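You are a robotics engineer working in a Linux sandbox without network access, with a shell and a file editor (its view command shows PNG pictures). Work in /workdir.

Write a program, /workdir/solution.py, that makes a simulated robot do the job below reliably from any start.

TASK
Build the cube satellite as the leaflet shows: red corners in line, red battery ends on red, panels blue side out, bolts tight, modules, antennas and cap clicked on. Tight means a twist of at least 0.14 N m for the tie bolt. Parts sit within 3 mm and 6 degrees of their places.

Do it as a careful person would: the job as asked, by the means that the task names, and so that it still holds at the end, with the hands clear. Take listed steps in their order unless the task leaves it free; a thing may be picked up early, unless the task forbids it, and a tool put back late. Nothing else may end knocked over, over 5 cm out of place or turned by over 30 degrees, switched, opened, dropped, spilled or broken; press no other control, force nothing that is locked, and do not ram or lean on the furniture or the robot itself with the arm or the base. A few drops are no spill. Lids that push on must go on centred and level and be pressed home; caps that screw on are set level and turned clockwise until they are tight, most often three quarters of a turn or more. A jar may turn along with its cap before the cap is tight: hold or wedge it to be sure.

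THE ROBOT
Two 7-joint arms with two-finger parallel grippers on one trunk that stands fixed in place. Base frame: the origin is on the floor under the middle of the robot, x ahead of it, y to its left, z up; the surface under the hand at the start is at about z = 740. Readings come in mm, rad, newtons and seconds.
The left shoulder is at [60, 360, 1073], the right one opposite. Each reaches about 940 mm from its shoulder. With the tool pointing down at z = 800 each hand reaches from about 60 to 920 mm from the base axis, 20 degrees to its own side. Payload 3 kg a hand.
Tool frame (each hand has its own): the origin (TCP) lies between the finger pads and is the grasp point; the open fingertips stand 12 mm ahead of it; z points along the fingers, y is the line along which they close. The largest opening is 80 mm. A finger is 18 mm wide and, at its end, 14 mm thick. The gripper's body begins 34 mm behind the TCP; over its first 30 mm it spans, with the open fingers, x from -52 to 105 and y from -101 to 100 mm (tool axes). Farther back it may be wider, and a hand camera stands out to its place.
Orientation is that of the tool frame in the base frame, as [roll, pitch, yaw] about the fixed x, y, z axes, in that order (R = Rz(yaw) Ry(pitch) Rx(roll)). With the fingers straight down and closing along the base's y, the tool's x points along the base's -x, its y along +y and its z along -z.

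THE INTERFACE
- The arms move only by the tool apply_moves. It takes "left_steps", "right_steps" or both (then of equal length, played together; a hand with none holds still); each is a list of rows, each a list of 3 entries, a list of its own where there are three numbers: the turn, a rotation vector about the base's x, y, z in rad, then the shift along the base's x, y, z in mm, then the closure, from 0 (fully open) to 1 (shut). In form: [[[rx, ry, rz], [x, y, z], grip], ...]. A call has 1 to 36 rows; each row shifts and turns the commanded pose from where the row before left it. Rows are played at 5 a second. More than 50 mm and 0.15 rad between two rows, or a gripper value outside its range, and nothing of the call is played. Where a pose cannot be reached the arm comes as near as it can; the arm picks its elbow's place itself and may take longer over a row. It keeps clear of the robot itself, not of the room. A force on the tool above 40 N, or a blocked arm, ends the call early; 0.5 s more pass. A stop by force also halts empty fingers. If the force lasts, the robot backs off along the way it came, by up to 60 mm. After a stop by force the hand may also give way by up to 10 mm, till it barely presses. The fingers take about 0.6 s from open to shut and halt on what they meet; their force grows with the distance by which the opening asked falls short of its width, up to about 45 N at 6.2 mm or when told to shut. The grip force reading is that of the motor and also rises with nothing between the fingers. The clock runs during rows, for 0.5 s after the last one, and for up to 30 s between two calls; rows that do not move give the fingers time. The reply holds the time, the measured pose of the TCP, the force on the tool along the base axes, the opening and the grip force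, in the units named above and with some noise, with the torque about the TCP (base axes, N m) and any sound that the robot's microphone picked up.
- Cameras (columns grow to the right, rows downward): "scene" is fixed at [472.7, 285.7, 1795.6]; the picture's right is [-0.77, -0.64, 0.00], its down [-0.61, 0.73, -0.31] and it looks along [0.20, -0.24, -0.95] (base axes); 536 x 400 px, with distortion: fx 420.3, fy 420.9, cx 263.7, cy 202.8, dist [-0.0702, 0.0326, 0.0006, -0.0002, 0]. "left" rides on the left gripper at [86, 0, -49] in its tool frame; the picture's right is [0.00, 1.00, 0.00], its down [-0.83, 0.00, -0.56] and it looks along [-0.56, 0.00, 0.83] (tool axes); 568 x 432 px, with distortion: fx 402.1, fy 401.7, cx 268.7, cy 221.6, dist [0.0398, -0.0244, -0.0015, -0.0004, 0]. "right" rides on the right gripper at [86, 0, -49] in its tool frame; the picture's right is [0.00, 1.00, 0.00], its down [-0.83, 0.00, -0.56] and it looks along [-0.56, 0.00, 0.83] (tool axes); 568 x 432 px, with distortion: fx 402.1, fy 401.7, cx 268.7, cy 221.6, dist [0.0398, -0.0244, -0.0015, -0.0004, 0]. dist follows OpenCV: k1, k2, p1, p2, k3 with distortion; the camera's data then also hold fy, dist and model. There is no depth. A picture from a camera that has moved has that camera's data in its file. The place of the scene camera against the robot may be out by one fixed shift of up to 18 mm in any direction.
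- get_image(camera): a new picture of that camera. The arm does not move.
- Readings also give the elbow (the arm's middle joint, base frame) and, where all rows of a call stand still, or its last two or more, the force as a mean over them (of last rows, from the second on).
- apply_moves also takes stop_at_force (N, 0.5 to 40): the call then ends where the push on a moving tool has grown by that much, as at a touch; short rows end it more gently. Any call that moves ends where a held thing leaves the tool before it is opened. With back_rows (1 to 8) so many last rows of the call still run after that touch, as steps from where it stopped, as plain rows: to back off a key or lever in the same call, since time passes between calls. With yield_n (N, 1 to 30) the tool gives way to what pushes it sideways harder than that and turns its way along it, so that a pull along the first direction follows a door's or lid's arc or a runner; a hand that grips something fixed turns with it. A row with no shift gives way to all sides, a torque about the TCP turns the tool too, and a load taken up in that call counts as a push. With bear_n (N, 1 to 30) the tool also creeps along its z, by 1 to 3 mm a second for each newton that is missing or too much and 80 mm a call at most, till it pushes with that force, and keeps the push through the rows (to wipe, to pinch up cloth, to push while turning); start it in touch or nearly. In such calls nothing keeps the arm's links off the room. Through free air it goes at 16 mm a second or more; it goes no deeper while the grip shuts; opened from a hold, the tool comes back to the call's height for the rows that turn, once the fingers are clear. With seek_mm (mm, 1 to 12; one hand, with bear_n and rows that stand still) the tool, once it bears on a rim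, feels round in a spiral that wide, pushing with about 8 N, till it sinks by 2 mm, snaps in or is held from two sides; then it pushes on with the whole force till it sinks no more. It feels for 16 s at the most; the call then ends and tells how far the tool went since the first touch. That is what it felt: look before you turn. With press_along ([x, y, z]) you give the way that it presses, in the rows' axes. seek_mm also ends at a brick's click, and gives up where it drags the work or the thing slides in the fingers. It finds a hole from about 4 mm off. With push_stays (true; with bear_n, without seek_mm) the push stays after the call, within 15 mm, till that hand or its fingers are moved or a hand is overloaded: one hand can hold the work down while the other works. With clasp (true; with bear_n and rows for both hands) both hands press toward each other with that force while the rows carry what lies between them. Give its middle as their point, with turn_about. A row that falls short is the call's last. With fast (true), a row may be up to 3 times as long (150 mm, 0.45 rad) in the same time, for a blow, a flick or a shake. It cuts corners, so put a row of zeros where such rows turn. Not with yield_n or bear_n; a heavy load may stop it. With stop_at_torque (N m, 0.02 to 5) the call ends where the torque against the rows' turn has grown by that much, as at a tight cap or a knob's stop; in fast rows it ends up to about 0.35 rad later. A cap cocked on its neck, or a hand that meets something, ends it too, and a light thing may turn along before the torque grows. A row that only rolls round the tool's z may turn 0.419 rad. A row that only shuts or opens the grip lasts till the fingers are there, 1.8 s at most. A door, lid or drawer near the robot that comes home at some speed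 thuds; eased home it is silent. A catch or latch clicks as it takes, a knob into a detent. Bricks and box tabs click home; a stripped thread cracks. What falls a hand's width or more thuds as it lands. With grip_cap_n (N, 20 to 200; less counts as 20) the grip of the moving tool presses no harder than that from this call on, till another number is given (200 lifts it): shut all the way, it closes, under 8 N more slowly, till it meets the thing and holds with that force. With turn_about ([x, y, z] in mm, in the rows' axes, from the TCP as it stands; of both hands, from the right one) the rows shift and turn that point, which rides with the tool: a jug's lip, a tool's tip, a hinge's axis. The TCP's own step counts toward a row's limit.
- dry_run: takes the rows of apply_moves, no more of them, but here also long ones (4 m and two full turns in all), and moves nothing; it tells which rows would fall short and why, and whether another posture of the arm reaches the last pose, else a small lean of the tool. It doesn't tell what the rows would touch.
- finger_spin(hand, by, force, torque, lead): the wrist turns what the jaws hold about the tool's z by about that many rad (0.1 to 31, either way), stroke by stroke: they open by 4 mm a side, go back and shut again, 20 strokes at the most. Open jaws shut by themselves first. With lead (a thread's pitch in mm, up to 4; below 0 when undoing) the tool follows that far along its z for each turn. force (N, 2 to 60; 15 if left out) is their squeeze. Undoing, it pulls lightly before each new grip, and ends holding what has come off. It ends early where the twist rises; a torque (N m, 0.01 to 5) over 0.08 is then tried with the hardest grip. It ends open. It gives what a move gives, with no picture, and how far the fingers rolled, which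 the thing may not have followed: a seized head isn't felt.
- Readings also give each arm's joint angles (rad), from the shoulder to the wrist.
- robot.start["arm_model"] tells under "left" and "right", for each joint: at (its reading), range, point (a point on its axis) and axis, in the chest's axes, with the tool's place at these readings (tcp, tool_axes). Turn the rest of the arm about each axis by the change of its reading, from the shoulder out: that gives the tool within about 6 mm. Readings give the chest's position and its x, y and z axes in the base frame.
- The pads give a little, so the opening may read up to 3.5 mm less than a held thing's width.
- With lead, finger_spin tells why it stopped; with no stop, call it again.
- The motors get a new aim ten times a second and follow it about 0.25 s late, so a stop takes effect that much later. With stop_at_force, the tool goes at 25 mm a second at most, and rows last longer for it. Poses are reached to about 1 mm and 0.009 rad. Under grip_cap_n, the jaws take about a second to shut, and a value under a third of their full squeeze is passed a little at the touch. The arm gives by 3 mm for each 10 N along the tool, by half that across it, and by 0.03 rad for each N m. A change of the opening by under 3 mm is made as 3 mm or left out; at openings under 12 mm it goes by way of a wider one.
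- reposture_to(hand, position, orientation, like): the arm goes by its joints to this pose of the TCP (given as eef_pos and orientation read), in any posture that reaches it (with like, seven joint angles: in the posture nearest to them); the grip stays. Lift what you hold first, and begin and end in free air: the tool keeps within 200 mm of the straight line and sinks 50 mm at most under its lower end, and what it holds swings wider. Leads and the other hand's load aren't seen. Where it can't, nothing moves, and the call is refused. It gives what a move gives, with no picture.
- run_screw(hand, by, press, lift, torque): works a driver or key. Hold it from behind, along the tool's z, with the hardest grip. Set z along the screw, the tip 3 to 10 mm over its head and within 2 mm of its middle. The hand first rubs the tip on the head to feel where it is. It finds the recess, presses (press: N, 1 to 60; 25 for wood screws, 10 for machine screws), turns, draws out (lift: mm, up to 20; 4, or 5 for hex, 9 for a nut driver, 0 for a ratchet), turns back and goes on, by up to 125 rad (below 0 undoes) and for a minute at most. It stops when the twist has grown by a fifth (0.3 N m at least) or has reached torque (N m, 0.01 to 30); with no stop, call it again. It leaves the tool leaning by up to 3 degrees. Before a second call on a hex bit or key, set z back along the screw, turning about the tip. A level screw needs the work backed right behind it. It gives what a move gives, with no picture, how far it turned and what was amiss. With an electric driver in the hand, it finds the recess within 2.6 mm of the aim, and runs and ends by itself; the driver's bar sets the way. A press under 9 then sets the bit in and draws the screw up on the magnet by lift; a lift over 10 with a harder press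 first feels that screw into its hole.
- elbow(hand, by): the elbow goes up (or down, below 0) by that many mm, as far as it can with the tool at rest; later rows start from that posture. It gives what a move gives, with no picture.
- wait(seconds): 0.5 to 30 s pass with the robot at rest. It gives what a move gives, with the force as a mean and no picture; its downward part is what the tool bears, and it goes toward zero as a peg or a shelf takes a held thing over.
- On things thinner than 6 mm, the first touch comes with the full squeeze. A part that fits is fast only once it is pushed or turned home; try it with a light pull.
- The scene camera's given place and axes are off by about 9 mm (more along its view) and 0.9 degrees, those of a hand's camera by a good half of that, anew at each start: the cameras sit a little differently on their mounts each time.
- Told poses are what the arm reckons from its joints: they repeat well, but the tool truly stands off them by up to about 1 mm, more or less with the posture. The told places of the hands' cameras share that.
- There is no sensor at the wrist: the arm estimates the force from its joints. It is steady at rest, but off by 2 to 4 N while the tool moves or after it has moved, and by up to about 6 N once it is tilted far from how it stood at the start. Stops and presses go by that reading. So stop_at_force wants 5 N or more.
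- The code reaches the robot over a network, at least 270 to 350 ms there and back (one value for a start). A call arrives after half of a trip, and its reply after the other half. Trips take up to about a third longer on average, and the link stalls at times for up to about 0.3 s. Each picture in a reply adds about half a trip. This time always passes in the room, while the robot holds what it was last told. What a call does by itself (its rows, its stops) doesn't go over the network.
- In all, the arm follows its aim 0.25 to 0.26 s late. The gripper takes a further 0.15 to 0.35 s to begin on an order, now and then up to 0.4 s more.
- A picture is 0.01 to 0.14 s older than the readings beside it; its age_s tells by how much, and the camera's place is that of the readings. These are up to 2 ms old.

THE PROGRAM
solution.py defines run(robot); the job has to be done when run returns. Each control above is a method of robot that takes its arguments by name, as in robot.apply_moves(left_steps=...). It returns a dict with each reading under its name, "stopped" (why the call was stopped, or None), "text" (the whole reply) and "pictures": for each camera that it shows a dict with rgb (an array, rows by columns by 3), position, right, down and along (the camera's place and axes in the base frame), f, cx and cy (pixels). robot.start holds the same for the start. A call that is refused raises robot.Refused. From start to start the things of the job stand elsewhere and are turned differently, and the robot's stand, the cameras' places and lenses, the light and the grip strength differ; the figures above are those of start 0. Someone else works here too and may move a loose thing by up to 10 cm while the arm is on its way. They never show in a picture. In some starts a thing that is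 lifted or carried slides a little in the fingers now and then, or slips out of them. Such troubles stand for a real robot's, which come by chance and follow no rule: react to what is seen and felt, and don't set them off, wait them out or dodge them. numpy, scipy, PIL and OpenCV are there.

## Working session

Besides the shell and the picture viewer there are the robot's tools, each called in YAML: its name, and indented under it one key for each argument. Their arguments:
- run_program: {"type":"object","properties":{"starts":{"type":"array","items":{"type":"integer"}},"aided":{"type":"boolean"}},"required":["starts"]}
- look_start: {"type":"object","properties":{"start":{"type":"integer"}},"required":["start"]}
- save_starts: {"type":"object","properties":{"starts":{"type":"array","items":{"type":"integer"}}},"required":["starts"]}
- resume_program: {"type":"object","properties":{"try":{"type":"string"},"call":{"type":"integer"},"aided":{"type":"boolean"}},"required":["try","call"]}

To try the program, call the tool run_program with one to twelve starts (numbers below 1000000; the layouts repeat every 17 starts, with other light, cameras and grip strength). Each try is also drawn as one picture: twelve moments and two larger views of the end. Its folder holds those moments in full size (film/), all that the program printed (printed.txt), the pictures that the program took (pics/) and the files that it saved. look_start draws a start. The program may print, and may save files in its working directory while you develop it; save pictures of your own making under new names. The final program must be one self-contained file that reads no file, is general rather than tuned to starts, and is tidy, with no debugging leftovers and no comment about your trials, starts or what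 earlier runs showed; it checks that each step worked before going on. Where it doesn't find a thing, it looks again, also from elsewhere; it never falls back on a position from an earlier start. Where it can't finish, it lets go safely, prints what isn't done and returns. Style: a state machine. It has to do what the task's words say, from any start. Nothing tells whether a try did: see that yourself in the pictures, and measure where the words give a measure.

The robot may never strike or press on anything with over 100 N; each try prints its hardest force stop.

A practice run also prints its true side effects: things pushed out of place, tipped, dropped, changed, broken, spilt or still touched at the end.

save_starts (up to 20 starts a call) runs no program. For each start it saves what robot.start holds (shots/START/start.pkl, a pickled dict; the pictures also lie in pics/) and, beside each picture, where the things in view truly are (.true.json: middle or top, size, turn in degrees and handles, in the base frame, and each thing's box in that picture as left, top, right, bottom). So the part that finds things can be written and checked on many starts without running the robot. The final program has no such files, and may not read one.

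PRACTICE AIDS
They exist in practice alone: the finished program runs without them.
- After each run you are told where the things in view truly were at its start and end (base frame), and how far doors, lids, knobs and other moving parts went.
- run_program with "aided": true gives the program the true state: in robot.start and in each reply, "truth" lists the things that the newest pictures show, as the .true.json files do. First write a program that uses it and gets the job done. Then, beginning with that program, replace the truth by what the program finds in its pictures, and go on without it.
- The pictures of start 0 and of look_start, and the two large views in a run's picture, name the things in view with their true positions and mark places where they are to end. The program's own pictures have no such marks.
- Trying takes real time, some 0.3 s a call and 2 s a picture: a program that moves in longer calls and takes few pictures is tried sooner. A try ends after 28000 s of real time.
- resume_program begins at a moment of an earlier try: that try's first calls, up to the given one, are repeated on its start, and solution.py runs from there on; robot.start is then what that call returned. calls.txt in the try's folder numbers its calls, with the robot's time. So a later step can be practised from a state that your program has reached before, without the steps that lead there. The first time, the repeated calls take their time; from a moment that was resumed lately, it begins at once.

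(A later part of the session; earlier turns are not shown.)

```bash
cd /workdir; ls; ls runs | tail -30; wc -l src/*; cat dev/lg.py
```

```text
dev
pics
runs
shots
solution.py
src
start0
tmp
023_start6
024_start3
024_start5
024_start6
024_start7
024_start9
025_start3
025_start5
025_start6
025_start7
026_start3
026_start5
026_start6
026_start7
027_start3
027_start5
027_start6
027_start7
028_start6
029_start6
030_start0
030_start1
030_start10
030_start11
030_start12
030_start13
030_start2
030_start4
030_start7
030_start8
   88 src/a_geometry.py
  259 src/b_shapes.py
  372 src/c_vision.py
  148 src/d_arm.py
  172 src/e_parts.py
  238 src/f_world.py
   57 src/g_hands.py
  508 src/h_job.py
 1842 total
import sys,re
# lg.py run from_pattern [n] [-v]: condensed log
run,pat=sys.argv[1:3]; n=int(sys.argv[3]) if len(sys.argv)>3 else 60; v='-v' in sys.argv
L=open(f'/workdir/runs/{run}/out.txt' if not run.startswith('tmp') else f'/workdir/{run}/out.txt').read().split('\n')
i=int(pat) if pat.isdigit() else next(i for i,l in enumerate(L) if re.search(pat,l)); out=[]
for k,l in enumerate(L[i:],i):
    l=re.sub(r'stops so far: \d+, the hardest at \d+ N ?','',l); l=re.sub(r'stopped in row (\d+) \(\w+ hand\): the force on the tool changed.*',r'TOUCH row \1',l); l=re.sub(r' cpu\d+ rt\d+','',l); l=re.sub(r' \d+\.\ds$','',l)
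    if not v and (l.strip().startswith('#') and not re.search('TOUCH|heard|stopped|spin|twist|reach|look',l)): continue
    if l[:1].isupper(): l='%d %s'%(k,l)
    out.append(re.sub(r' +',' ',l)[:190])
    if len(out)>=n: break
print('\n'.join(out))
```

```bash
cd /workdir; cat src/h_job.py
```

```text
# ------------------------------------------------------- the state machine

MOST_TRIES = 8
TOUCH, NUDGE, PRESS = 6, 8, 27
TIGHT = 0.2
# Distance, side and lean of the views for calibration, and the point of the jig that each aims at.
JIG_VIEWS = [(240, 80, 10, (0, 0, 0)), (290, 40, -12, (0, -60, 0)), (180, 15, 4, (-10, 0, 0)),
             (250, 0, 20, (0, 50, 0)), (290, -40, -12, (-40, 0, 0)), (240, -80, 10, (0, 0, 0)),
             (190, -30, -12, (-20, -20, 0)), (220, 55, -12, (0, 0, 0))]
# A spiral of shifts along and across the camera's view that are tried while a part does not go in.
FEELERS = [(0.33 * k ** 0.65 * np.cos(2.4 * k), 0.17 * k ** 0.65 * np.sin(2.4 * k)) for k in [0, *range(32)]]


class Job:
    """Each state is a method that returns the next state."""

    def __init__(self, robot):
        self.world = World()
        self.hands = Hands(robot, self.world)
        self.todo = list(self.world.places)
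        self.part = self.move = self.held = self.gripped = self.mishap = None
        self.tries = self.presses = self.feeler = 0
        self.barred, self.error = set(), np.zeros(3)

    @property
    def arm(self):
        return self.hands.arm

    @property
    def grip_key(self):
        return self.move.arm.side, self.move.grip.hand.tobytes()

    @property
    def loose_bolts(self):
        return [part for part in self.world.parts if part.name == 'bolt' and part.place and not part.fast]

    def run(self):
        state = self.find_jig
        while state:
            state = self.step(state)

    def step(self, state):
        try:
            return state()
        except Mishap as mishap:
            self.mishap = mishap
            self.tries += 1
            return self.recover if self.tries < MOST_TRIES else self.give_up

    # Finding the things

    def jig_in(self, picture):
        jig = self.world.jig
        fits = search([picture], jig.shape, [at(z=22)], [], UNCALIBRATED, TABLE + np.array([-9, 0, 9]))
        return fits[0].pose if fits and is_sure(fits[0], jig.shape) else None

    def find_jig(self):
        for picture in itertools.chain(map(Arm.look, self.hands.arms), self.hands.sweep()):
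            where = self.jig_in(picture)
            if where is not None:
                self.world.jig.seen_at(at(*where[:2, 3], TABLE + 22, yaw_of(where)))
                return self.calibrate
        raise Mishap('the jig is not in sight')

    def jig_views(self, arm):
        """Pictures of the jig from many sides, each with the jig's pose before the camera."""
        jig, views = self.world.jig, []
        for distance, side, lean, offset in JIG_VIEWS:
            picture = self.hands.view(arm, placed(jig.pose, offset), distance, side + 5 * self.tries, lean)
            where = self.jig_in(picture) if picture else None
            if where is not None:
                views.append((picture, inv(picture.camera) @ refine([picture], jig.shape, where, [], LOOSE).pose))
            if len(views) == 6:
                break
        return views

    def calibrate(self):
        """Finds how each camera sits on its hand, from views of the jig and of the finger pads."""
        jig, pads = self.world.jig, self.world.pads
        for arm in self.hands.arms:
            views = self.jig_views(arm)
            if len(views) < 3:
                raise Mishap('the jig shows in too few views')
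            sightings = [(jig.shape, seen, picture.hand) for picture, seen in views]
            mount, where = calibrate(sightings, jig.pose)
            # Only the fingers stand still from picture to picture.
            still = dict(views[0][0].raw, rgb=np.median([picture.raw['rgb'] for picture, _ in views], axis=0))
            fit = track([Picture(still, pose(), mount, arm.gain)], pads, pose(), [], PADS)
            if fit.edges > 0.6:
                mount, where = calibrate(sightings + [(pads, inv(mount) @ fit.pose, None)], jig.pose)
            if np.median([apart(picture.hand @ mount @ seen, where)[0] for picture, seen in views]) > 2.5:
                raise Mishap('the views of the jig do not agree')
            if arm is self.hands.arms[0]:
                jig.seen_at(at(*where[:2, 3], TABLE + 22, yaw_of(where)))
            arm.mount = mount
            arm.correct_by(jig.pose[:3, 3] - where[:3, 3])
        self.world.calibrated = True
        return self.survey

    def whole_in(self, picture, shape, rest):
        """The pose of a shape that stands on the table in full view, or None."""
        for fit in search([picture], shape, [rest], self.world.scene()):
            inside = picture.sample(picture.valid, picture.project(placed(fit.pose, shape.skin))[0]).mean()
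            if is_sure(fit, shape) and inside > 0.9 and self.world.is_vacant(shape, fit.pose):
                return fit.pose
        return None

    def survey(self):
        world = self.world
        missing = [thing for thing in world.holders + world.parts if thing.pose is None and not world.holder_of(thing)]
        for picture in self.hands.sweep():
            for thing in missing:
                if thing in world.holders:
                    self.find_holder(thing, picture)
                else:
                    where = self.whole_in(picture, thing.shape, thing.kind.rests[0])
                    if where is not None:
                        thing.seen_at(where)
            missing = [thing for thing in missing if thing.pose is None]
            if not missing:
                break
        if any(holder.pose is None for holder in world.holders):
            raise Mishap('not in sight: ' + ', '.join(thing.name for thing in missing))
        return self.take_stock

    def find_holder(self, holder, picture):
        """Finds a full holder anew, and which way round each part stands in it."""
        parts = [part for part in self.world.parts if part.kind is holder.holds]
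        for thing in [holder] + parts:
            thing.pose = None
        where = self.whole_in(picture, holder.full, holder.rest)
        if where is None:
            return False
        holder.seen_at(where @ inv(holder.rest))
        for part, slot in zip(parts, holder.slots):
            part.seen_at(slot[0].pose)
        for part, slot in zip(parts, holder.slots):
            fits = [refine([picture], part.shape, place.pose, self.world.scene(part), LEANING) for place in slot]
            if merit(fits[1]) > merit(fits[0]) + 0.25:
                part.seen_at(slot[1].pose)
        return True

    def take_stock(self):
        """Looks straight at each holder, since at a picture's edge one slot may pass for the next."""
        for holder in self.world.holders:
            pictures = self.hands.views_of(placed(holder.pose @ holder.rest, holder.full.centre), 290)
            if not any(self.find_holder(holder, picture) for picture in pictures):
                raise Mishap(f'the {holder.name} is not where it seemed')
        self.world.surveyed, self.tries = True, 0
        return self.choose

    def likely_spots(self, part):
        """Yields where a lost part was last, then wherever something like it shows."""
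        if part.last_seen is not None:
            yield part.last_seen
        for picture in self.hands.sweep():
            fits = search([picture], part.shape, part.kind.rests, self.world.scene(), LOOSE)
            for fit in fits[:2]:
                if merit(fit) > 0.85 * part.shape.sure and self.world.is_vacant(part.shape, fit.pose):
                    yield placed(fit.pose, part.shape.centre)

    def locate(self):
        """Looks for the part on the table, and then on top of the other things."""
        part, shape = self.part, self.part.shape
        part.pose = None
        scene = self.world.scene()
        for spot in self.likely_spots(part):
            pictures = list(self.hands.views_of(spot, 240))
            for freedom, levels in ((STANDING, (TABLE,)), (LOOSE, TABLE + np.arange(4, 125, 11))):
                for fit in search(pictures, shape, part.kind.rests, scene, freedom, levels)[:4]:
                    freer = track(pictures, shape, fit.pose, scene, LOOSE)
                    fit = freer if merit(freer) > merit(fit) + 0.08 else fit
                    if is_sure(fit, shape) and self.world.is_vacant(shape, fit.pose):
                        part.seen_at(fit.pose)
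                        return self.choose
        self.tries += 3
        raise Mishap(f'the {part.name} is not in sight')

    # Taking a part to its place

    def choose(self):
        """Decides what to do next for the first open step of the leaflet."""
        if not self.todo:
            return self.finish
        if self.tries >= MOST_TRIES:
            return self.give_up
        if self.loose_bolts and self.todo[0].kind.name != 'bolt':
            return self.tighten
        kind = self.todo[0].kind
        parts = [part for part in self.world.parts if part.kind is kind and not part.place]
        for self.part in parts:
            if self.part.pose is None:
                return self.locate
            for place in self.todo:
                height = place.height_of(self.part) if place.kind is kind else None
                if height is not None:
                    self.move = NO_MOVE._replace(place=place)
                    if kind.name == 'panel':
                        return self.seat
                    if self.is_home(height):
                        return self.accept
                    if self.presses < 3:
                        return self.press
        plans = [(Planner(self.world, self.hands.arms, part).plan(self.todo[0], self.barred), part) for part in parts]
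        self.move, self.part = min(plans, key=lambda plan: plan[0].cost)
        return self.make_room if self.move is NO_MOVE else self.approach

    def make_room(self):
        """Moves a loose part away that keeps the hand from the part."""
        world, arms, part = self.world, self.hands.arms, self.part
        for other in world.parts:
            is_near = other.pose is not None and norm(other.last_seen - part.last_seen) < 90 + other.shape.radius
            if (is_near and other is not part and not other.place and not world.holder_of(other)
                    and Planner(world, arms, part, other).plan(self.todo[0], self.barred) is not NO_MOVE):
                move = Planner(world, arms, other).out_of_the_way()
                if move is not NO_MOVE:
                    self.part, self.move = other, move
                    return self.approach
        part.pose = None
        raise Mishap(f'no grip takes the {part.name} to its place')

    def is_home(self, height):
        place = self.move.place
        if place.kind.clicks:
            return height < 2.5 and self.part.fast or height < 1.2 and self.presses >= 2
        return height < place.leeway

    def approach(self):
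        """Looks at the part from just above it."""
        part, move = self.part, self.move
        put = move.place.above(move.place.release) @ move.spin @ inv(part.pose) @ move.hand
        self.hands.take_turn(move.arm)
        if self.grip_key not in self.barred and not move.arm.reaches(move.hand, put):
            self.barred.add(self.grip_key)
            return self.choose
        self.hands.travel(move.arm, shifted(move.hand, UP * HOVER), move.grip.opening)
        where = part.kind.unspun(self.close_look(move.arm.look()), part.pose)
        hand = where @ inv(part.pose) @ move.hand
        miss, angle = apart(hand, move.hand)
        part.seen_at(where)
        if miss > 8 or angle > 8 or move.arm.slack(hand) < 2:
            self.tries += 0.5
            return self.choose
        self.move = move._replace(hand=hand)
        return self.pick

    def close_look(self, picture):
        """The part's pose by a picture from nearby. One in a holder is measured against its seat."""
        part, holder, scene = self.part, self.world.holder_of(self.part), self.world.scene(self.part)
        seat = holder.seat_of(part) if holder else None
        if seat is not None:
            error = self.world.anchor(picture, holder)
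            fit = track([picture], part.shape, seat, scene, holder.play, pose(seat[:3, 3], holder.pose[:3, :3]))
            return shifted(fit.pose if confirms(fit, part.shape, seat) else seat, error)
        fit = track([picture], part.shape, part.pose, scene, CLOSE_UP)
        if not confirms(fit, part.shape, part.pose):
            part.pose = None
            raise Mishap(f'the {part.name} is not where it was')
        return fit.pose

    def pick(self):
        arm, part, hand, grip = self.arm, self.part, self.move.hand, self.move.grip
        arm.move(shifted(hand, UP * (HOVER - 8)), step=10)
        touched = arm.move(hand, step=5, force=TOUCH + 1)
        if arm.pose[2, 3] > hand[2, 3] + 3:
            self.barred.add(self.grip_key)
            raise Mishap(f'the fingers met something above the {part.name}')
        if touched:
            arm.rise(1.5)
        arm.jaws(0)
        if arm.stopped or abs(arm.gap + 1 - grip.width) > 3.5:
            arm.jaws(grip.opening)
            part.pose = None
            raise Mishap(f'the fingers missed the {part.name}')
        # The jaws centre the part between them.
        self.held = self.gripped = shifted(inv(hand) @ part.pose, placed(inv(arm.pose), hand[:3, 3]) * (1, 0, 1))
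        part.pose, part.fast = None, False
        self.presses, self.feeler, self.error = 0, 0, np.zeros(3)
        arm.rise(self.world.ground().hand_lift(arm.aim, 0, 0, 0).clip(0) + 8, step=8)
        return self.carry

    def hand_at(self, height):
        """The hand's pose that has the held part that high above its seat."""
        return shifted(self.move.place.above(height), self.error) @ self.move.spin @ inv(self.held)

    def carry(self):
        self.hands.travel(self.arm, self.hand_at(self.move.place.mouth + 17), 0, (self.part.shape, self.held))
        if self.arm.gap < self.move.grip.width - 6:
            raise Slip(f'the {self.part.name} is no longer between the fingers')
        return self.align

    def align(self):
        """Measures the part in the fingers before two backgrounds, and its host beside it."""
        arm, shape, place = self.arm, self.part.shape, self.move.place
        earlier = arm.look()
        arm.move(self.hand_at(place.mouth + 9), step=8)
        picture = arm.look()
        earlier.taken_from(picture.hand)
        expected = picture.hand @ self.gripped
        where = self.part.kind.unspun(in_fingers([picture, earlier], shape, expected, []), expected)
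        self.held = inv(picture.hand) @ where
        if place.host:
            self.error = self.world.anchor(picture, place.host, (shape, where))
        miss, angle = apart(self.hand_at(place.mouth + 9), arm.pose)
        if miss < 5 and angle < 3:
            return self.lower
        planner = Planner(self.world, self.hands.arms, self.part)
        move = planner.with_part_held(arm, self.held, self.move.grip.width, [place])
        self.tries += 0.5
        if move is NO_MOVE or self.tries > MOST_TRIES:
            return self.set_aside
        self.move = self.move._replace(spin=move.spin)
        return self.carry

    def lower(self):
        """Brings the part down into its place, and tells by the height whether it went in."""
        arm, place = self.arm, self.move.place
        across = unit(np.cross(UP, arm.pose[:3, 3] - placed(arm.pose, arm.mount[:3, 3])))
        along, aside = FEELERS[self.feeler]
        shift = along * np.cross(across, UP) + aside * across
        above, end = shifted(self.hand_at(place.mouth + 2.5), shift), place.release or -2.5
        arm.heard_click()
        arm.move(shifted(arm.aim, UP * (above[2, 3] - arm.aim[2, 3])), above, step=5)
        touched = arm.move(shifted(self.hand_at(max(place.mouth - 7, end)), shift), step=1.5, force=TOUCH)
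        if not touched and end < place.mouth - 7:
            arm.move(shifted(self.hand_at(end), shift), step=2 if end < 0 else 4, force=TOUCH + 1)
        if place.mouth and arm.pose[2, 3] - self.hand_at(0)[2, 3] > place.inside:
            self.feeler += 1
            if self.feeler % 7 != 2 and self.feeler < len(FEELERS):
                return self.lower
            arm.rise(self.hand_at(place.mouth + 17)[2, 3] - arm.aim[2, 3], step=6)
            return self.align if self.feeler < len(FEELERS) else self.set_aside
        if place in self.todo and place.kind.clicks and not place.release:
            arm.move(shifted(self.hand_at(-10), shift), step=1.5, force=PRESS)
        return self.release

    def release(self):
        arm, grip, place, ground = self.arm, self.move.grip, self.move.place, self.world.ground()
        openings = [gap for gap in (grip.opening, grip.width + 6, grip.width + 3.5)
                    if ground.lift(fingers(round(gap, 1)), arm.pose, 0.3) < 0]
        arm.jaws(openings[0] if openings else grip.width + 1.5)
        self.part.last_seen = placed(arm.pose @ self.held, self.part.shape.centre)
        self.held = None
        arm.move(shifted(arm.aim, UP * 15), step=5)
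        arm.rise(HOVER - 15)
        self.part.fast = arm.heard_click()
        if place.host in self.world.holders or place.host and place.kind.name == 'panel':
            self.part.seen_at(place.pose @ self.move.spin)
            self.tries += 0.5
            return self.choose
        return self.check

    def check(self):
        """Looks where the part has come to rest; from more sides unless it seems to be on its seat."""
        part, place, scene = self.part, self.move.place, self.world.scene(self.part)
        seat = place.pose @ self.move.spin if part.pose is None else min(
            place.pose @ part.kind.spins, key=lambda where: apart(where, part.pose)[1])
        pictures = []
        for picture in itertools.chain([self.arm.look()], self.hands.views_of(placed(seat, part.shape.centre), 190)):
            if place.host:
                self.world.anchor(picture, place.host, (part.shape, seat))
            pictures.append(picture)
            rough = max((refine(pictures, part.shape, shifted(seat, UP * height), scene, FIXED, reaches=(4, 2))
                         for height in np.arange(0, place.mouth + 3, 2.5)), key=merit)
            fit = track(pictures, part.shape, rough.pose, scene, SETTLED)
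            fit = fit if merit(fit) > merit(rough) + 0.05 else rough
            shift, angle = part.kind.apart(fit.pose, seat)
            if confirms(fit, part.shape, seat) and norm(shift[:2]) < 2 and angle < 4 and shift[2] < place.leeway:
                break
        if not confirms(fit, part.shape, seat):
            return self.locate
        part.seen_at(fit.pose)
        self.tries += 0.5
        return self.choose

    def press(self):
        """Pushes a part that has entered its place home with the shut fingers."""
        part, place = self.part, self.move.place
        highest = part.shape.skin[:, 2].max() if abs(part.pose[2, 2]) > 0.7 else part.shape.skin[:, 0].max()
        top = pose(part.pose[:3, 3] + highest * (part.pose[:3, 2] if abs(part.pose[2, 2]) > 0.7 else UP))
        arm, hand = Planner(self.world, self.hands.arms, part).working_pose(top @ PUSHES, 0)
        self.hands.travel(arm, shifted(hand, UP * 20), 0)
        arm.move(shifted(hand, UP * 5), step=6)
        arm.heard_click()
        force = PRESS + 5 * self.presses if part.kind.clicks else NUDGE
        self.presses += 1
        arm.move(shifted(hand, -UP * (place.height_of(part) + 0.65 * force)), step=2, force=force)
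        arm.move(shifted(hand, UP * HOVER), step=15)
        part.fast |= arm.heard_click()
        arm.jaws(50)
        return self.check

    def seat(self):
        """Follows a panel down its grooves with the shut fingers, and feels where its top comes to rest."""
        part, place = self.part, self.move.place
        below_top = part.shape.skin[:, 2].max() - 5
        hands = np.concatenate([pose(placed(place.pose, (-5, y, below_top))) @ PUSHES for y in (0, -12, 12)])
        crosswise = abs(hands[:, :3, 1] @ place.pose[:3, 0]) > 0.6
        arm, hand = Planner(self.world, self.hands.arms, part).working_pose(hands[crosswise], 0)
        self.hands.travel(arm, shifted(hand, UP * (place.release + 20)), 0)
        touched = arm.move(hand, step=3, force=NUDGE + 3 * self.presses)
        height = arm.pose[2, 3] - hand[2, 3] - 5
        arm.rise(HOVER, step=15)
        arm.jaws(50)
        self.presses += 1
        if abs(height) < 3:
            return self.accept
        if touched and height > 0 and self.presses < 4:
            return self.seat
        part.pose = None
        raise Mishap('a panel is not down in its grooves')

    def accept(self):
        part, place = self.part, self.move.place
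        part.seen_at(place.pose)
        part.place, part.fast = place, False
        self.todo.remove(place)
        self.tries = self.presses = 0
        self.barred.clear()
        return self.choose

    def tighten(self):
        """Turns a bolt down its thread until its twist rises."""
        bolt = self.part = self.loose_bolts[0]
        arm, hand = Planner(self.world, self.hands.arms, bolt).working_pose(pose(bolt.pose[:3, 3]) @ TURNING, 30)
        self.hands.travel(arm, shifted(hand, UP * HOVER), 30)
        hand = shifted(hand, self.world.anchor(arm.look(), bolt.place.host))
        arm.move(shifted(hand, UP * 18), step=15)
        arm.move(hand, step=4, force=TOUCH + 1)
        if arm.pose[2, 3] > hand[2, 3] + 3:
            raise Mishap('the fingers met something above the bolt')
        for _ in range(4):
            angle, tight = arm.spin(25, TIGHT, PITCH)
            bolt.turned += angle
            if tight:
                break
        arm.jaws(32)
        arm.rise(HOVER)
        if not tight or bolt.turned / 2 / np.pi * PITCH < THREAD / 2:
            raise Mishap('a bolt does not run down its thread')
        bolt.fast, self.tries = True, 0
        return self.choose

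    # When something goes wrong, and the end

    def set_aside(self):
        """Puts the held part back into its holder or on the table, to take it anew."""
        planner = Planner(self.world, self.hands.arms, self.part)
        stops = planner.holder_stops() or [stop for rest in self.part.kind.rests for stop in planner.table_stops(rest)]
        stops = [stop for stop in stops if stop is not self.move.place]
        move = planner.with_part_held(self.arm, self.held, self.move.grip.width, stops)
        self.tries += 1
        if move is NO_MOVE or self.tries > MOST_TRIES + 2:
            return self.give_up
        self.move, self.feeler = self.move._replace(place=move.place, spin=move.spin), 0
        return self.carry

    def recover(self):
        """Gets the hand clear after a mishap and takes the job up again."""
        arm = self.arm
        if not self.world.surveyed:
            arm.rise(20)
            if self.world.jig.pose is None:
                return self.find_jig
            return self.survey if self.world.calibrated else self.calibrate
        if self.held is not None and not isinstance(self.mishap, Slip):
            arm.rise(15, step=5)
            return self.carry if self.tries < MOST_TRIES - 3 else self.set_aside
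        if self.held is not None:
            self.part.last_seen = np.append(placed(arm.pose @ self.held, self.part.shape.centre)[:2], TABLE + 20)
            self.held = None
        elif arm.opening == 0 and self.move.grip:
            arm.jaws(self.move.grip.opening)
        arm.rise(max(self.world.ground().hand_lift(arm.aim, arm.opening, 10, 10), 25), step=10)
        return self.choose

    def give_up(self):
        """Says why it stops. What the hand still holds is let go in touch with the table, or with what is below."""
        print(f'Stopped: {self.mishap}')
        arm = self.arm
        if self.held is not None and not isinstance(self.mishap, Slip):
            shape = self.part.shape
            for spot in self.world.free_spots(self.part):
                hand = shifted(arm.aim, np.append(spot, TABLE + 100) - placed(arm.aim @ self.held, shape.centre))
                if np.isfinite(arm.strain(hand)):
                    with contextlib.suppress(Mishap):
                        self.hands.travel(arm, hand, 0, (shape, self.held))
                        break
            with contextlib.suppress(Mishap):
                drop = shape.lowest(arm.aim @ self.held) - TABLE + 3
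                arm.move(shifted(arm.aim, -UP * drop), step=5, force=TOUCH)
            arm.jaws(min(self.move.grip.width + 12, OPEN))
        with contextlib.suppress(Mishap):
            arm.rise(HOVER, step=10)
        return self.finish

    def finish(self):
        for arm in self.hands.arms:
            try:
                self.hands.park(arm)
            except Mishap as mishap:
                print(f'The {arm.side} arm did not get back: {mishap}')
        left = [place.kind.name for place in self.todo] + ['tightening a bolt'] * len(self.loose_bolts)
        print('Not done: ' + ', '.join(left) if left else 'The satellite is built.')


def run(robot):
    Job(robot).run()
```

```bash
cd /workdir; cat src/e_parts.py src/f_world.py
```

```text
# ------------------------------------------------------------------- parts

# hand is the tool's pose in the part's frame. A rough grip only serves to move a part on the table.
Grip = namedtuple('Grip', 'hand width opening cost rough', defaults=[False])
HALF_TURN = (0, 180)
ANY_TURN = range(0, 360, 15)
# The shut fingers with the lower side of their tips on a point, and the fingers around a bolt's head.
PUSHES = np.array([tool(yaw=yaw, lean=lean) @ at(6 * np.sign(lean), 0, -12)
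                   for yaw in ANY_TURN for lean in (0, -8, 8, -14, 14, -20, 20)])
TURNING = np.array([tool(z=114, yaw=yaw, lean=lean) for yaw in ANY_TURN for lean in (0, -2.5, -5)])


def grips(frame, leans, width, opening, cost=0.0, back=None):
    """Grips that close along the frame's y and lean about it, the camera on either side.

    The fingertips end level with the frame or, given back, the pads are that far behind its origin.
    A raised camera is preferred: it sees best where a part stands over its place.
    """
    result = []
    for yaw, lean in itertools.product(HALF_TURN, leans):
        hand, angle = tool(yaw=yaw, lean=lean), np.radians(lean)
        hand = hand @ at(z=-3.5 - (back or 0))
        if back is None:
            hand = shifted(hand, UP * (8.5 * np.cos(angle) + 8.75 * abs(np.sin(angle))))
        result.append(Grip(frame @ hand, width, opening, cost + (0.4 - lean / 40) * (lean < 0)))
    return result


class Kind:
    """A kind of part: how it is gripped, which turns leave it the same and how it can lie on the table.

    ways_up are pairs of pitch and roll, the usual one first.
    """

    def __init__(self, name, shape, all_grips, turns=(0,), ways_up=((0, 0),), clicks=False):
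        self.name, self.shape, self.grips, self.clicks = name, shape, all_grips, clicks
        self.spins = np.array([at(yaw=yaw) for yaw in turns])
        self.is_round = len(turns) > 2
        self.rests = [self.lying(at(pitch=pitch, roll=roll)) for pitch, roll in ways_up]

    def lying(self, where, level=0.0):
        return shifted(where, UP * (level - self.shape.lowest(where)))

    def levelled(self, where):
        """The same pose; a round part on its side is rolled until its x is level."""
        if not self.is_round or abs(where[2, 2]) > 0.7:
            return where
        x = unit(np.cross(UP, where[:3, 2]))
        return pose(where[:3, 3], np.transpose([x, np.cross(where[:3, 2], x), where[:3, 2]]))

    def unspun(self, where, before):
        """A newly fitted pose; a round part keeps the turn about its axis that it had before."""
        if not self.is_round:
            return where
        return pose(where[:3, 3], turn(np.cross(before[:3, 2], where[:3, 2])) @ before[:3, :3])

    def apart(self, a, b):
        """The shift of the middle from pose b to a and the angle between them, but for the part's symmetry."""
        shift = placed(a, self.shape.centre) - placed(b, self.shape.centre)
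        if self.is_round:
            return shift, tilt_of(inv(a) @ b)
        return shift, min(apart(a, b @ spin)[1] for spin in self.spins)


def kinds(shapes):
    slight, any_way = (0, -10, 10, -20, 20), [*range(-180, 180, 10), -25, 25, -35, 35]
    steep = (0, -6, 6, -12, 12, -18, 18, -24, 24, -30, 30, -36, 36, -42, 42)
    sink = grips(at(12, 0, 9.5, 90), slight, 20, 32) + grips(at(20, 0, 12), steep, 36, 39, 1.2)
    block = grips(at(z=10), any_way, 30, 44, back=6) + grips(at(z=10, yaw=90), any_way, 16, 30, 1.5, back=6.5)
    block += [grip._replace(rough=True) for yaw in (-28, -14, 14, 28)
              for grip in grips(at(z=10, yaw=yaw), (0, 15, 30, -15), 32, 46, 1, back=6)]
    lying = at(roll=-90) @ at(z=-5.5)
    sides = ((0, 0), (90, 0), (0, 90), (0, 180))
    return {kind.name: kind for kind in (
        Kind('yellow deck', shapes.yellow, grips(at(0, 0, 6.5, 90), slight + (-30, 30), 11.8, 28)),
        Kind('green deck', shapes.green, sink),
        Kind('blue deck', shapes.blue, sink),
        Kind('top plate', shapes.top, [grip for yaw in range(0, 180, 15)
                                       for grip in grips(at(0, 0, 7.2, yaw), steep, 23.6, 40)]),
        Kind('orange module', shapes.orange, block, HALF_TURN, sides, clicks=True),
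        Kind('purple module', shapes.purple, block, HALF_TURN, sides, clicks=True),
        Kind('cell', shapes.cell, grips(lying @ at(yaw=90), slight, 18, 30) + grips(lying, (0,), 64, 74, 0.5),
             ANY_TURN, ((0, 90),)),
        Kind('panel', shapes.panel, grips(at(z=71), steep, 70.4, 77, back=0) + grips(at(0, 0, 60, 90), steep, 2, 14, 0.5)),
        Kind('bolt', shapes.bolt, grips(at(z=98.5), steep[:9], 19.4, 30)
             + grips(at(z=105.5), (-40, 40), 19.4, 34, 2, back=6), ANY_TURN, ((0, 0), (0, 86))),
        Kind('cap', shapes.cap, grips(at(z=8), any_way, 29, 44, back=5.5), ANY_TURN,
             ((0, 0), (0, 180), (0, 90)), clicks=True),
        Kind('antenna', shapes.antenna, grips(at(z=37), steep[:11], 4, 22)
             + grips(at(z=11), (-44, 44), 13.4, 28, 2, back=8), ANY_TURN, ((0, 0), (0, 90)), clicks=True))}


class Thing:
    """A part, a holder or the jig. Its pose is None while it is held or not found."""

    def __init__(self, name, shape, kind=None):
        self.name, self.shape, self.kind = name, shape, kind
        self.pose = self.last_seen = self.place = None
        self.fast, self.turned = False, 0.0

    def seen_at(self, where):
        self.pose = self.kind.levelled(where) if self.kind else where
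        self.last_seen = placed(where, self.shape.centre)


class Place:
    """Where a part can go: seat is its pose in the host's frame, or in the base frame.

    The part begins to enter at mouth, is surely in at inside and is let go at release, all heights above the seat.
    """

    def __init__(self, kind, host, seat, mouth, release=0.0, aside=0.0):
        self.kind, self.host, self.seat = kind, host, seat
        self.mouth, self.release, self.aside = mouth, release, aside
        self.inside = min((mouth + release) / 2, release + 8)
        self.leeway = THREAD + 2 if kind.name == 'bolt' else 1.8

    @property
    def pose(self):
        return self.host.pose @ self.seat if self.host else self.seat

    def above(self, height):
        """The part's pose on its way in."""
        return shifted(self.pose, UP * height + self.aside * self.pose[:3, 0])

    def height_of(self, part):
        """How high a part stands above the seat, or None if it has not entered."""
        shift, angle = self.kind.apart(part.pose, self.pose)
        entered = norm(shift[:2]) < 2.5 + 0.05 * shift[2] and angle < 6 and shift[2] < self.mouth - 1
        return shift[2] if entered else None


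class Holder(Thing):
    """A fixture that holds the parts of one kind at the start. play is their freedom in a slot."""

    def __init__(self, name, shape, kind, slots, mouth, release, area, play):
        super().__init__(name, shape)
        self.holds, self.full, self.play = kind, filled(shape, kind.shape, slots, area), play
        self.rest = pose(axes=slots[0][:3, :3])
        self.slots = [[Place(kind, self, pose(slot[:3, 3]) @ at(yaw=yaw) @ self.rest, mouth, release)
                       for yaw in HALF_TURN] for slot in slots]

    def seat_of(self, part):
        """The pose of the seat in which a part stands, or None."""
        for place in itertools.chain(*self.slots):
            shift, angle = part.kind.apart(part.pose, place.pose)
            if norm(shift) < 8 and angle < 10:
                return part.kind.unspun(place.pose, part.pose)
        return None


def leaflet(jig, parts):
    """The places of the parts, in the order of the leaflet."""
    yellow, green, blue, top, orange, purple, cell, panel, bolt, cap, antenna = (parts[name] for name in (
        'yellow deck', 'green deck', 'blue deck', 'top plate', 'orange module', 'purple module',
        'cell', 'panel', 'bolt', 'cap', 'antenna'))
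    storey, socket = at(z=STOREY), at(-26, 0, 3.5)
    return [
        Place(yellow.kind, jig, at(), 5),
        *(Place(cell.kind, yellow, at(29.5 * side, 0, 12, roll=90), 14, 9.5, 1.5 * side) for side in (1, -1)),
        Place(green.kind, yellow, storey, 4.5),
        Place(orange.kind, green, socket, 5.5, 2),
        Place(blue.kind, green, storey, 4.5),
        Place(purple.kind, blue, socket, 5.5, 2),
        *(Place(panel.kind, blue, at(yaw=yaw) @ at(-SLOT, 0, -2 * STOREY), 3 * STOREY, 36)
          for yaw in (-90, 180, 90, 0)),
        Place(top.kind, blue, storey, 4.5),
        *(Place(bolt.kind, top, at(HOLE * a, HOLE * b, -89), 95, 20) for a, b in CORNERS),
        Place(cap.kind, top, at(z=10), 11.5),
        *(Place(antenna.kind, top, at(x, 0, 6), 8) for x in (PEG, -PEG))]


# ------------------------------------------------------- world and planning

HOVER = 45.0
# hand is the tool's pose at the pick, spin the part's turn at its place.
Move = namedtuple('Move', 'cost arm grip hand spin place')
NO_MOVE = Move(np.inf, None, None, None, None, None)


class Ground:
    """The highest points of the things, for keeping the hand above them."""

    def __init__(self, scene, floor=TABLE):
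        points = np.vstack([np.zeros((0, 3))] + [placed(where, shape.skin) for shape, where in scene])
        points = points[np.argsort(-points[:, 2])]
        self.points = points[np.unique(np.round(points[:, :2]) @ (1, 1e4), return_index=True)[1]]
        self.floor = floor

    def lift(self, body, where, margin):
        """How far a body has to rise to be above everything."""
        bottom, middle = body.lowest(where) - margin, placed(where, body.centre)
        near = self.points[self.points[:, 2] > bottom]
        near = near[norm(near[:, :2] - middle[:2], axis=1) < body.radius + 2 * margin]
        hits = body.first_hit(placed(inv(where), near), where[2, :3], margin)
        return max(self.floor - bottom, -hits.min(initial=np.inf))

    def hand_lift(self, hand, opening, finger_margin, palm_margin):
        return max(self.lift(fingers(round(opening, 1)), hand, finger_margin), self.lift(PALM, hand, palm_margin))

    def crowding(self, hand, opening):
        """The cost of coming down to a pose of the hand; endless where it would touch."""
        if self.hand_lift(hand, opening, 0.2, 5) > 0:
            return np.inf
        return 1.5 * (self.lift(PALM, hand, 12) > 0) + 0.5 * (self.lift(fingers(round(opening + 6, 1)), hand, 0.2) > 0)

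    def route(self, arm, goal, load):
        """Poses that lead to a goal just high enough; load is a shape with its pose in the hand, or None."""
        way = [arm.aim] + arm.between(arm.aim, goal, 30)
        heights = np.array([hand[2, 3] for hand in way])
        lifts = [max(self.hand_lift(hand, arm.opening, 12, 15),
                     self.lift(load[0], hand @ load[1], 12) if load else -np.inf) for hand in way]
        clear = np.maximum(heights, maximum_filter1d(heights + lifts, 3))
        clear = np.minimum(np.maximum.accumulate(clear), np.maximum.accumulate(clear[::-1])[::-1])
        way = [shifted(hand, UP * lift) for hand, lift in zip(way, clear - heights)]
        return way + [way[-1], goal] if clear[-1] > heights[-1] + 1 else way


class World:
    """All things and what is known of their poses."""

    def __init__(self):
        shapes = Catalogue()
        kind = kinds(shapes)
        self.jig, self.pads = Thing('jig', shapes.jig), shapes.pads
        self.holders = [
            Holder('cradle', shapes.cradle, kind['cell'], CELL_SLOTS, 5, 0, 950, (0.3, 2, 0.03, 0.002, 0.002, 0.01)),
            Holder('bolt block', shapes.bolt_block, kind['bolt'], BOLT_SLOTS, 40, 10, 400, LEANING),
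            Holder('antenna stand', shapes.antenna_stand, kind['antenna'], ANTENNA_SLOTS, 9, 0, 250,
                   (0.3, 0.3, 0.1, 0.03, 0.03, 0.001)),
            Holder('panel rack', shapes.panel_rack, kind['panel'], PANEL_SLOTS, 12, 0, 4000,
                   (0.08, 2, 0.08, 0.005, 0.05, 0.005))]
        counts = {holder.holds.name: len(holder.slots) for holder in self.holders}
        self.parts = [Thing(name, kind[name].shape, kind[name]) for name in kind for _ in range(counts.get(name, 1))]
        self.things = [self.jig] + self.holders + self.parts
        self.places = leaflet(self.jig, {part.name: part for part in self.parts})
        self.calibrated = self.surveyed = False

    def holder_of(self, part):
        return next((holder for holder in self.holders if holder.holds is part.kind), None)

    def scene(self, *without):
        return [(thing.shape, thing.pose) for thing in self.things if thing.pose is not None and thing not in without]

    def anchor(self, picture, host, *loose):
        """Corrects where a picture was taken by how a holder, or the jig with its storeys, shows in it.

        loose are things in the way, as shapes with rough poses. Gives the arm's error at that pose.
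        """
        things = [host] if host in self.holders else [self.jig] + [
            part for part in self.parts if part.place and part.name.endswith(('deck', 'plate'))]
        shape, where = stacked(*(thing.shape for thing in things)), things[0].pose
        picture.hiders += [(*thing, 1.5) for thing in loose]
        fit = track([picture], shape, where, self.scene(*things), FIXED)
        error = (fit.pose[:3, 3] - where[:3, 3]) * confirms(fit, shape, where)
        picture.taken_from(shifted(picture.hand, -error))
        return error

    def ground(self, *without):
        """Until all things are found, the hand stays above the tallest there could be."""
        return Ground(self.scene(*without), TABLE if self.surveyed else TABLE + 125)

    def is_vacant(self, shape, where, *without):
        """Whether a shape at this pose would be clear of the insides of the known things."""
        points = placed(where, 0.9 * shape.skin[::5] + 0.1 * shape.centre)
        for other, other_where in self.scene(*without):
            local = placed(inv(other_where), points)
            if norm(local.mean(0) - other.centre) < other.radius + shape.radius:
                twin = other is shape and norm(local.mean(0) - shape.skin.mean(0)) < 12
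                if twin or (other.colour_at(local) != '').mean() > 0.2:
                    return False
        return True

    def leaflet_risk(self, hands):
        """The cost of hand poses that reach to where the leaflet may lean, behind the jig."""
        corners = (hands @ np.transpose([(112, 0, -42, 1), (0, 101, -34, 1), (0, -101, -34, 1)]))
        beyond = corners[..., 0, :] - self.jig.pose[0, 3] - 135 - 0.55 * (corners[..., 2, :] - TABLE)
        return np.clip(beyond.max(-1) / 20, 0, 1)

    def free_spots(self, part):
        """A few spots on the table amid the known things with room for a part and a hand."""
        known = np.float32([thing.last_seen[:2] for thing in self.things if thing.last_seen is not None])
        hull, points = cv2.convexHull(known), self.ground().points[::4]
        grid = itertools.product(*(np.arange(low, high, 20) for low, high in zip(known.min(0), known.max(0))))
        grid = np.array([spot for spot in grid if cv2.pointPolygonTest(hull, tuple(map(float, spot)), False) > 0])
        needed = np.maximum(part.shape.radius, 75 * (points[:, 2] > TABLE + 36))
        room = np.array([(norm(points[:, :2] - spot, axis=1) - needed).min() for spot in grid])
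        score = np.minimum(room, 45) - 0.12 * norm(grid - self.jig.pose[:2, 3], axis=1) - 0.1 * grid[:, 0]
        spots = []
        for index in np.argsort(-score):
            if room[index] > 5 and all(norm(grid[index] - spot) > 110 for spot in spots):
                spots.append(grid[index])
        return spots[:3]


class Planner:
    """Chooses arm and grip for a part, and a stop on the way where no grip serves for both ends."""

    def __init__(self, world, arms, part, *ignored):
        self.world, self.arms, self.part, self.kind = world, arms, part, part.kind
        self.ground = world.ground(part, *ignored)
        self.all_hands = self.kind.spins @ np.array([grip.hand for grip in self.kind.grips])[:, None]
        self.crowdings = {}
        self.barred = set()

    def strain(self, arm, hands, rise):
        return arm.strain(hands, rise) + self.world.leaflet_risk(hands)

    def cheapest(self, hands, strains, opening):
        """The least cost among some poses of the hand, and the index of that pose."""
        best = np.inf, None
        for index in np.argsort(strains):
            if strains[index] >= best[0]:
                break
            key = hands[index].tobytes(), opening
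            if key not in self.crowdings:
                self.crowdings[key] = self.ground.crowding(hands[index], opening)
            if strains[index] + self.crowdings[key] < best[0]:
                best = strains[index] + self.crowdings[key], index
        return best

    def direct(self, start, place):
        """The best move from a pose of the part to a place."""
        picks, puts = start @ self.all_hands, place.above(place.release) @ self.all_hands
        options = []
        for arm in self.arms:
            here, there = self.strain(arm, picks, HOVER), self.strain(arm, puts, place.mouth - place.release + 15)
            for k, grip in enumerate(self.kind.grips):
                if grip.rough and place.host:
                    continue
                extra = grip.cost + 0.3 * arm.parked + 3 * ((arm.side, grip.hand.tobytes()) in self.barred)
                options.append((extra + here[k].min() + there[k].min(), extra, arm, k, here[k], there[k]))
        best = NO_MOVE
        for least, extra, arm, k, here, there in sorted(options, key=lambda option: option[0]):
            if least >= best.cost:
                break
            grip = self.kind.grips[k]
            pick_cost, i = self.cheapest(picks[k], here, grip.opening)
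            put_cost, j = self.cheapest(puts[k], there + pick_cost, grip.width + 1.5)
            if extra + put_cost < best.cost:
                spin = self.kind.spins[j] @ inv(self.kind.spins[i])
                best = Move(extra + put_cost, arm, grip, picks[k, i], spin, place)
        return best

    def holder_stops(self):
        others = [part.pose[:3, 3] for part in self.world.parts if part is not self.part and part.pose is not None]
        holder = self.world.holder_of(self.part)
        return [place for slot in (holder.slots if holder else ()) for place in slot
                if all(norm(place.pose[:3, 3] - other) > 12 for other in others)]

    def table_stops(self, rest, tips=(0,)):
        """Places on the table in a way of lying. A part set down tipped falls flat by itself."""
        tipped = [at(pitch=tip) for tip in tips] + [at(roll=tip) for tip in tips if tip]
        return [Place(self.kind, None, self.kind.lying(at(*spot, 0, yaw) @ tip @ rest, TABLE), 0)
                for spot in self.world.free_spots(self.part) for yaw in range(0, 360, 45) for tip in tipped]

    def by_way_of(self, start, stops, place):
        best = NO_MOVE
        for stop in stops:
            first = self.direct(start, stop)
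            if first.cost + 2 < best.cost:
                total = first.cost + 2 + self.direct(stop.pose, place).cost
                best = min(best, first._replace(cost=total), key=lambda move: move.cost)
        return best

    def righting(self, start):
        """A move that lays a fallen part down nearer to its usual way up."""
        def askew(where):
            return np.degrees(np.arccos(np.clip(where[2, :3] @ self.kind.rests[0][2, :3], -1, 1)))

        rests = [rest for rest in self.kind.rests if askew(rest) < askew(start) - 30]
        stops = self.holder_stops() or [
            stop for rest in rests for stop in self.table_stops(rest, (0, -12, 12, -24, 24))]
        moves = [self.direct(start, stop) for stop in stops if askew(start) > 20]
        return min(moves, key=lambda move: move.cost + (askew(move.place.pose) / 20 if move.place else 0),
                   default=NO_MOVE)

    def out_of_the_way(self):
        """The best move to a free spot on the table."""
        rest = self.kind.lying(pose(axes=self.part.pose[:3, :3]))
        return min((self.direct(self.part.pose, stop) for stop in self.table_stops(rest)),
                   key=lambda move: move.cost, default=NO_MOVE)

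    def plan(self, place, barred):
        start, self.barred = self.part.pose, barred
        move = self.direct(start, place)
        if move is NO_MOVE:
            move = self.by_way_of(start, self.holder_stops() or self.table_stops(self.kind.rests[0]), place)
        return self.righting(start) if move.arm is None else move

    def with_part_held(self, arm, held, width, places):
        """The best place and turn for a part as it sits in the fingers."""
        best = NO_MOVE
        for place in places:
            hands = place.above(place.release) @ self.kind.spins @ inv(held)
            cost, k = self.cheapest(hands, self.strain(arm, hands, place.mouth - place.release + 15), width + 1.5)
            if cost < best.cost:
                best = NO_MOVE._replace(cost=cost, spin=self.kind.spins[k], place=place)
        return best

    def working_pose(self, hands, opening):
        """The arm and the pose among these that suit best for working on the part."""
        options = [(*self.cheapest(hands, self.strain(arm, hands, 25) + 0.7 * arm.parked, opening), arm)
                   for arm in self.arms]
        cost, index, arm = min(options, key=lambda option: option[0])
        if index is None:
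            raise Mishap(f'no hand gets at the {self.part.name}')
        return arm, hands[index]
```

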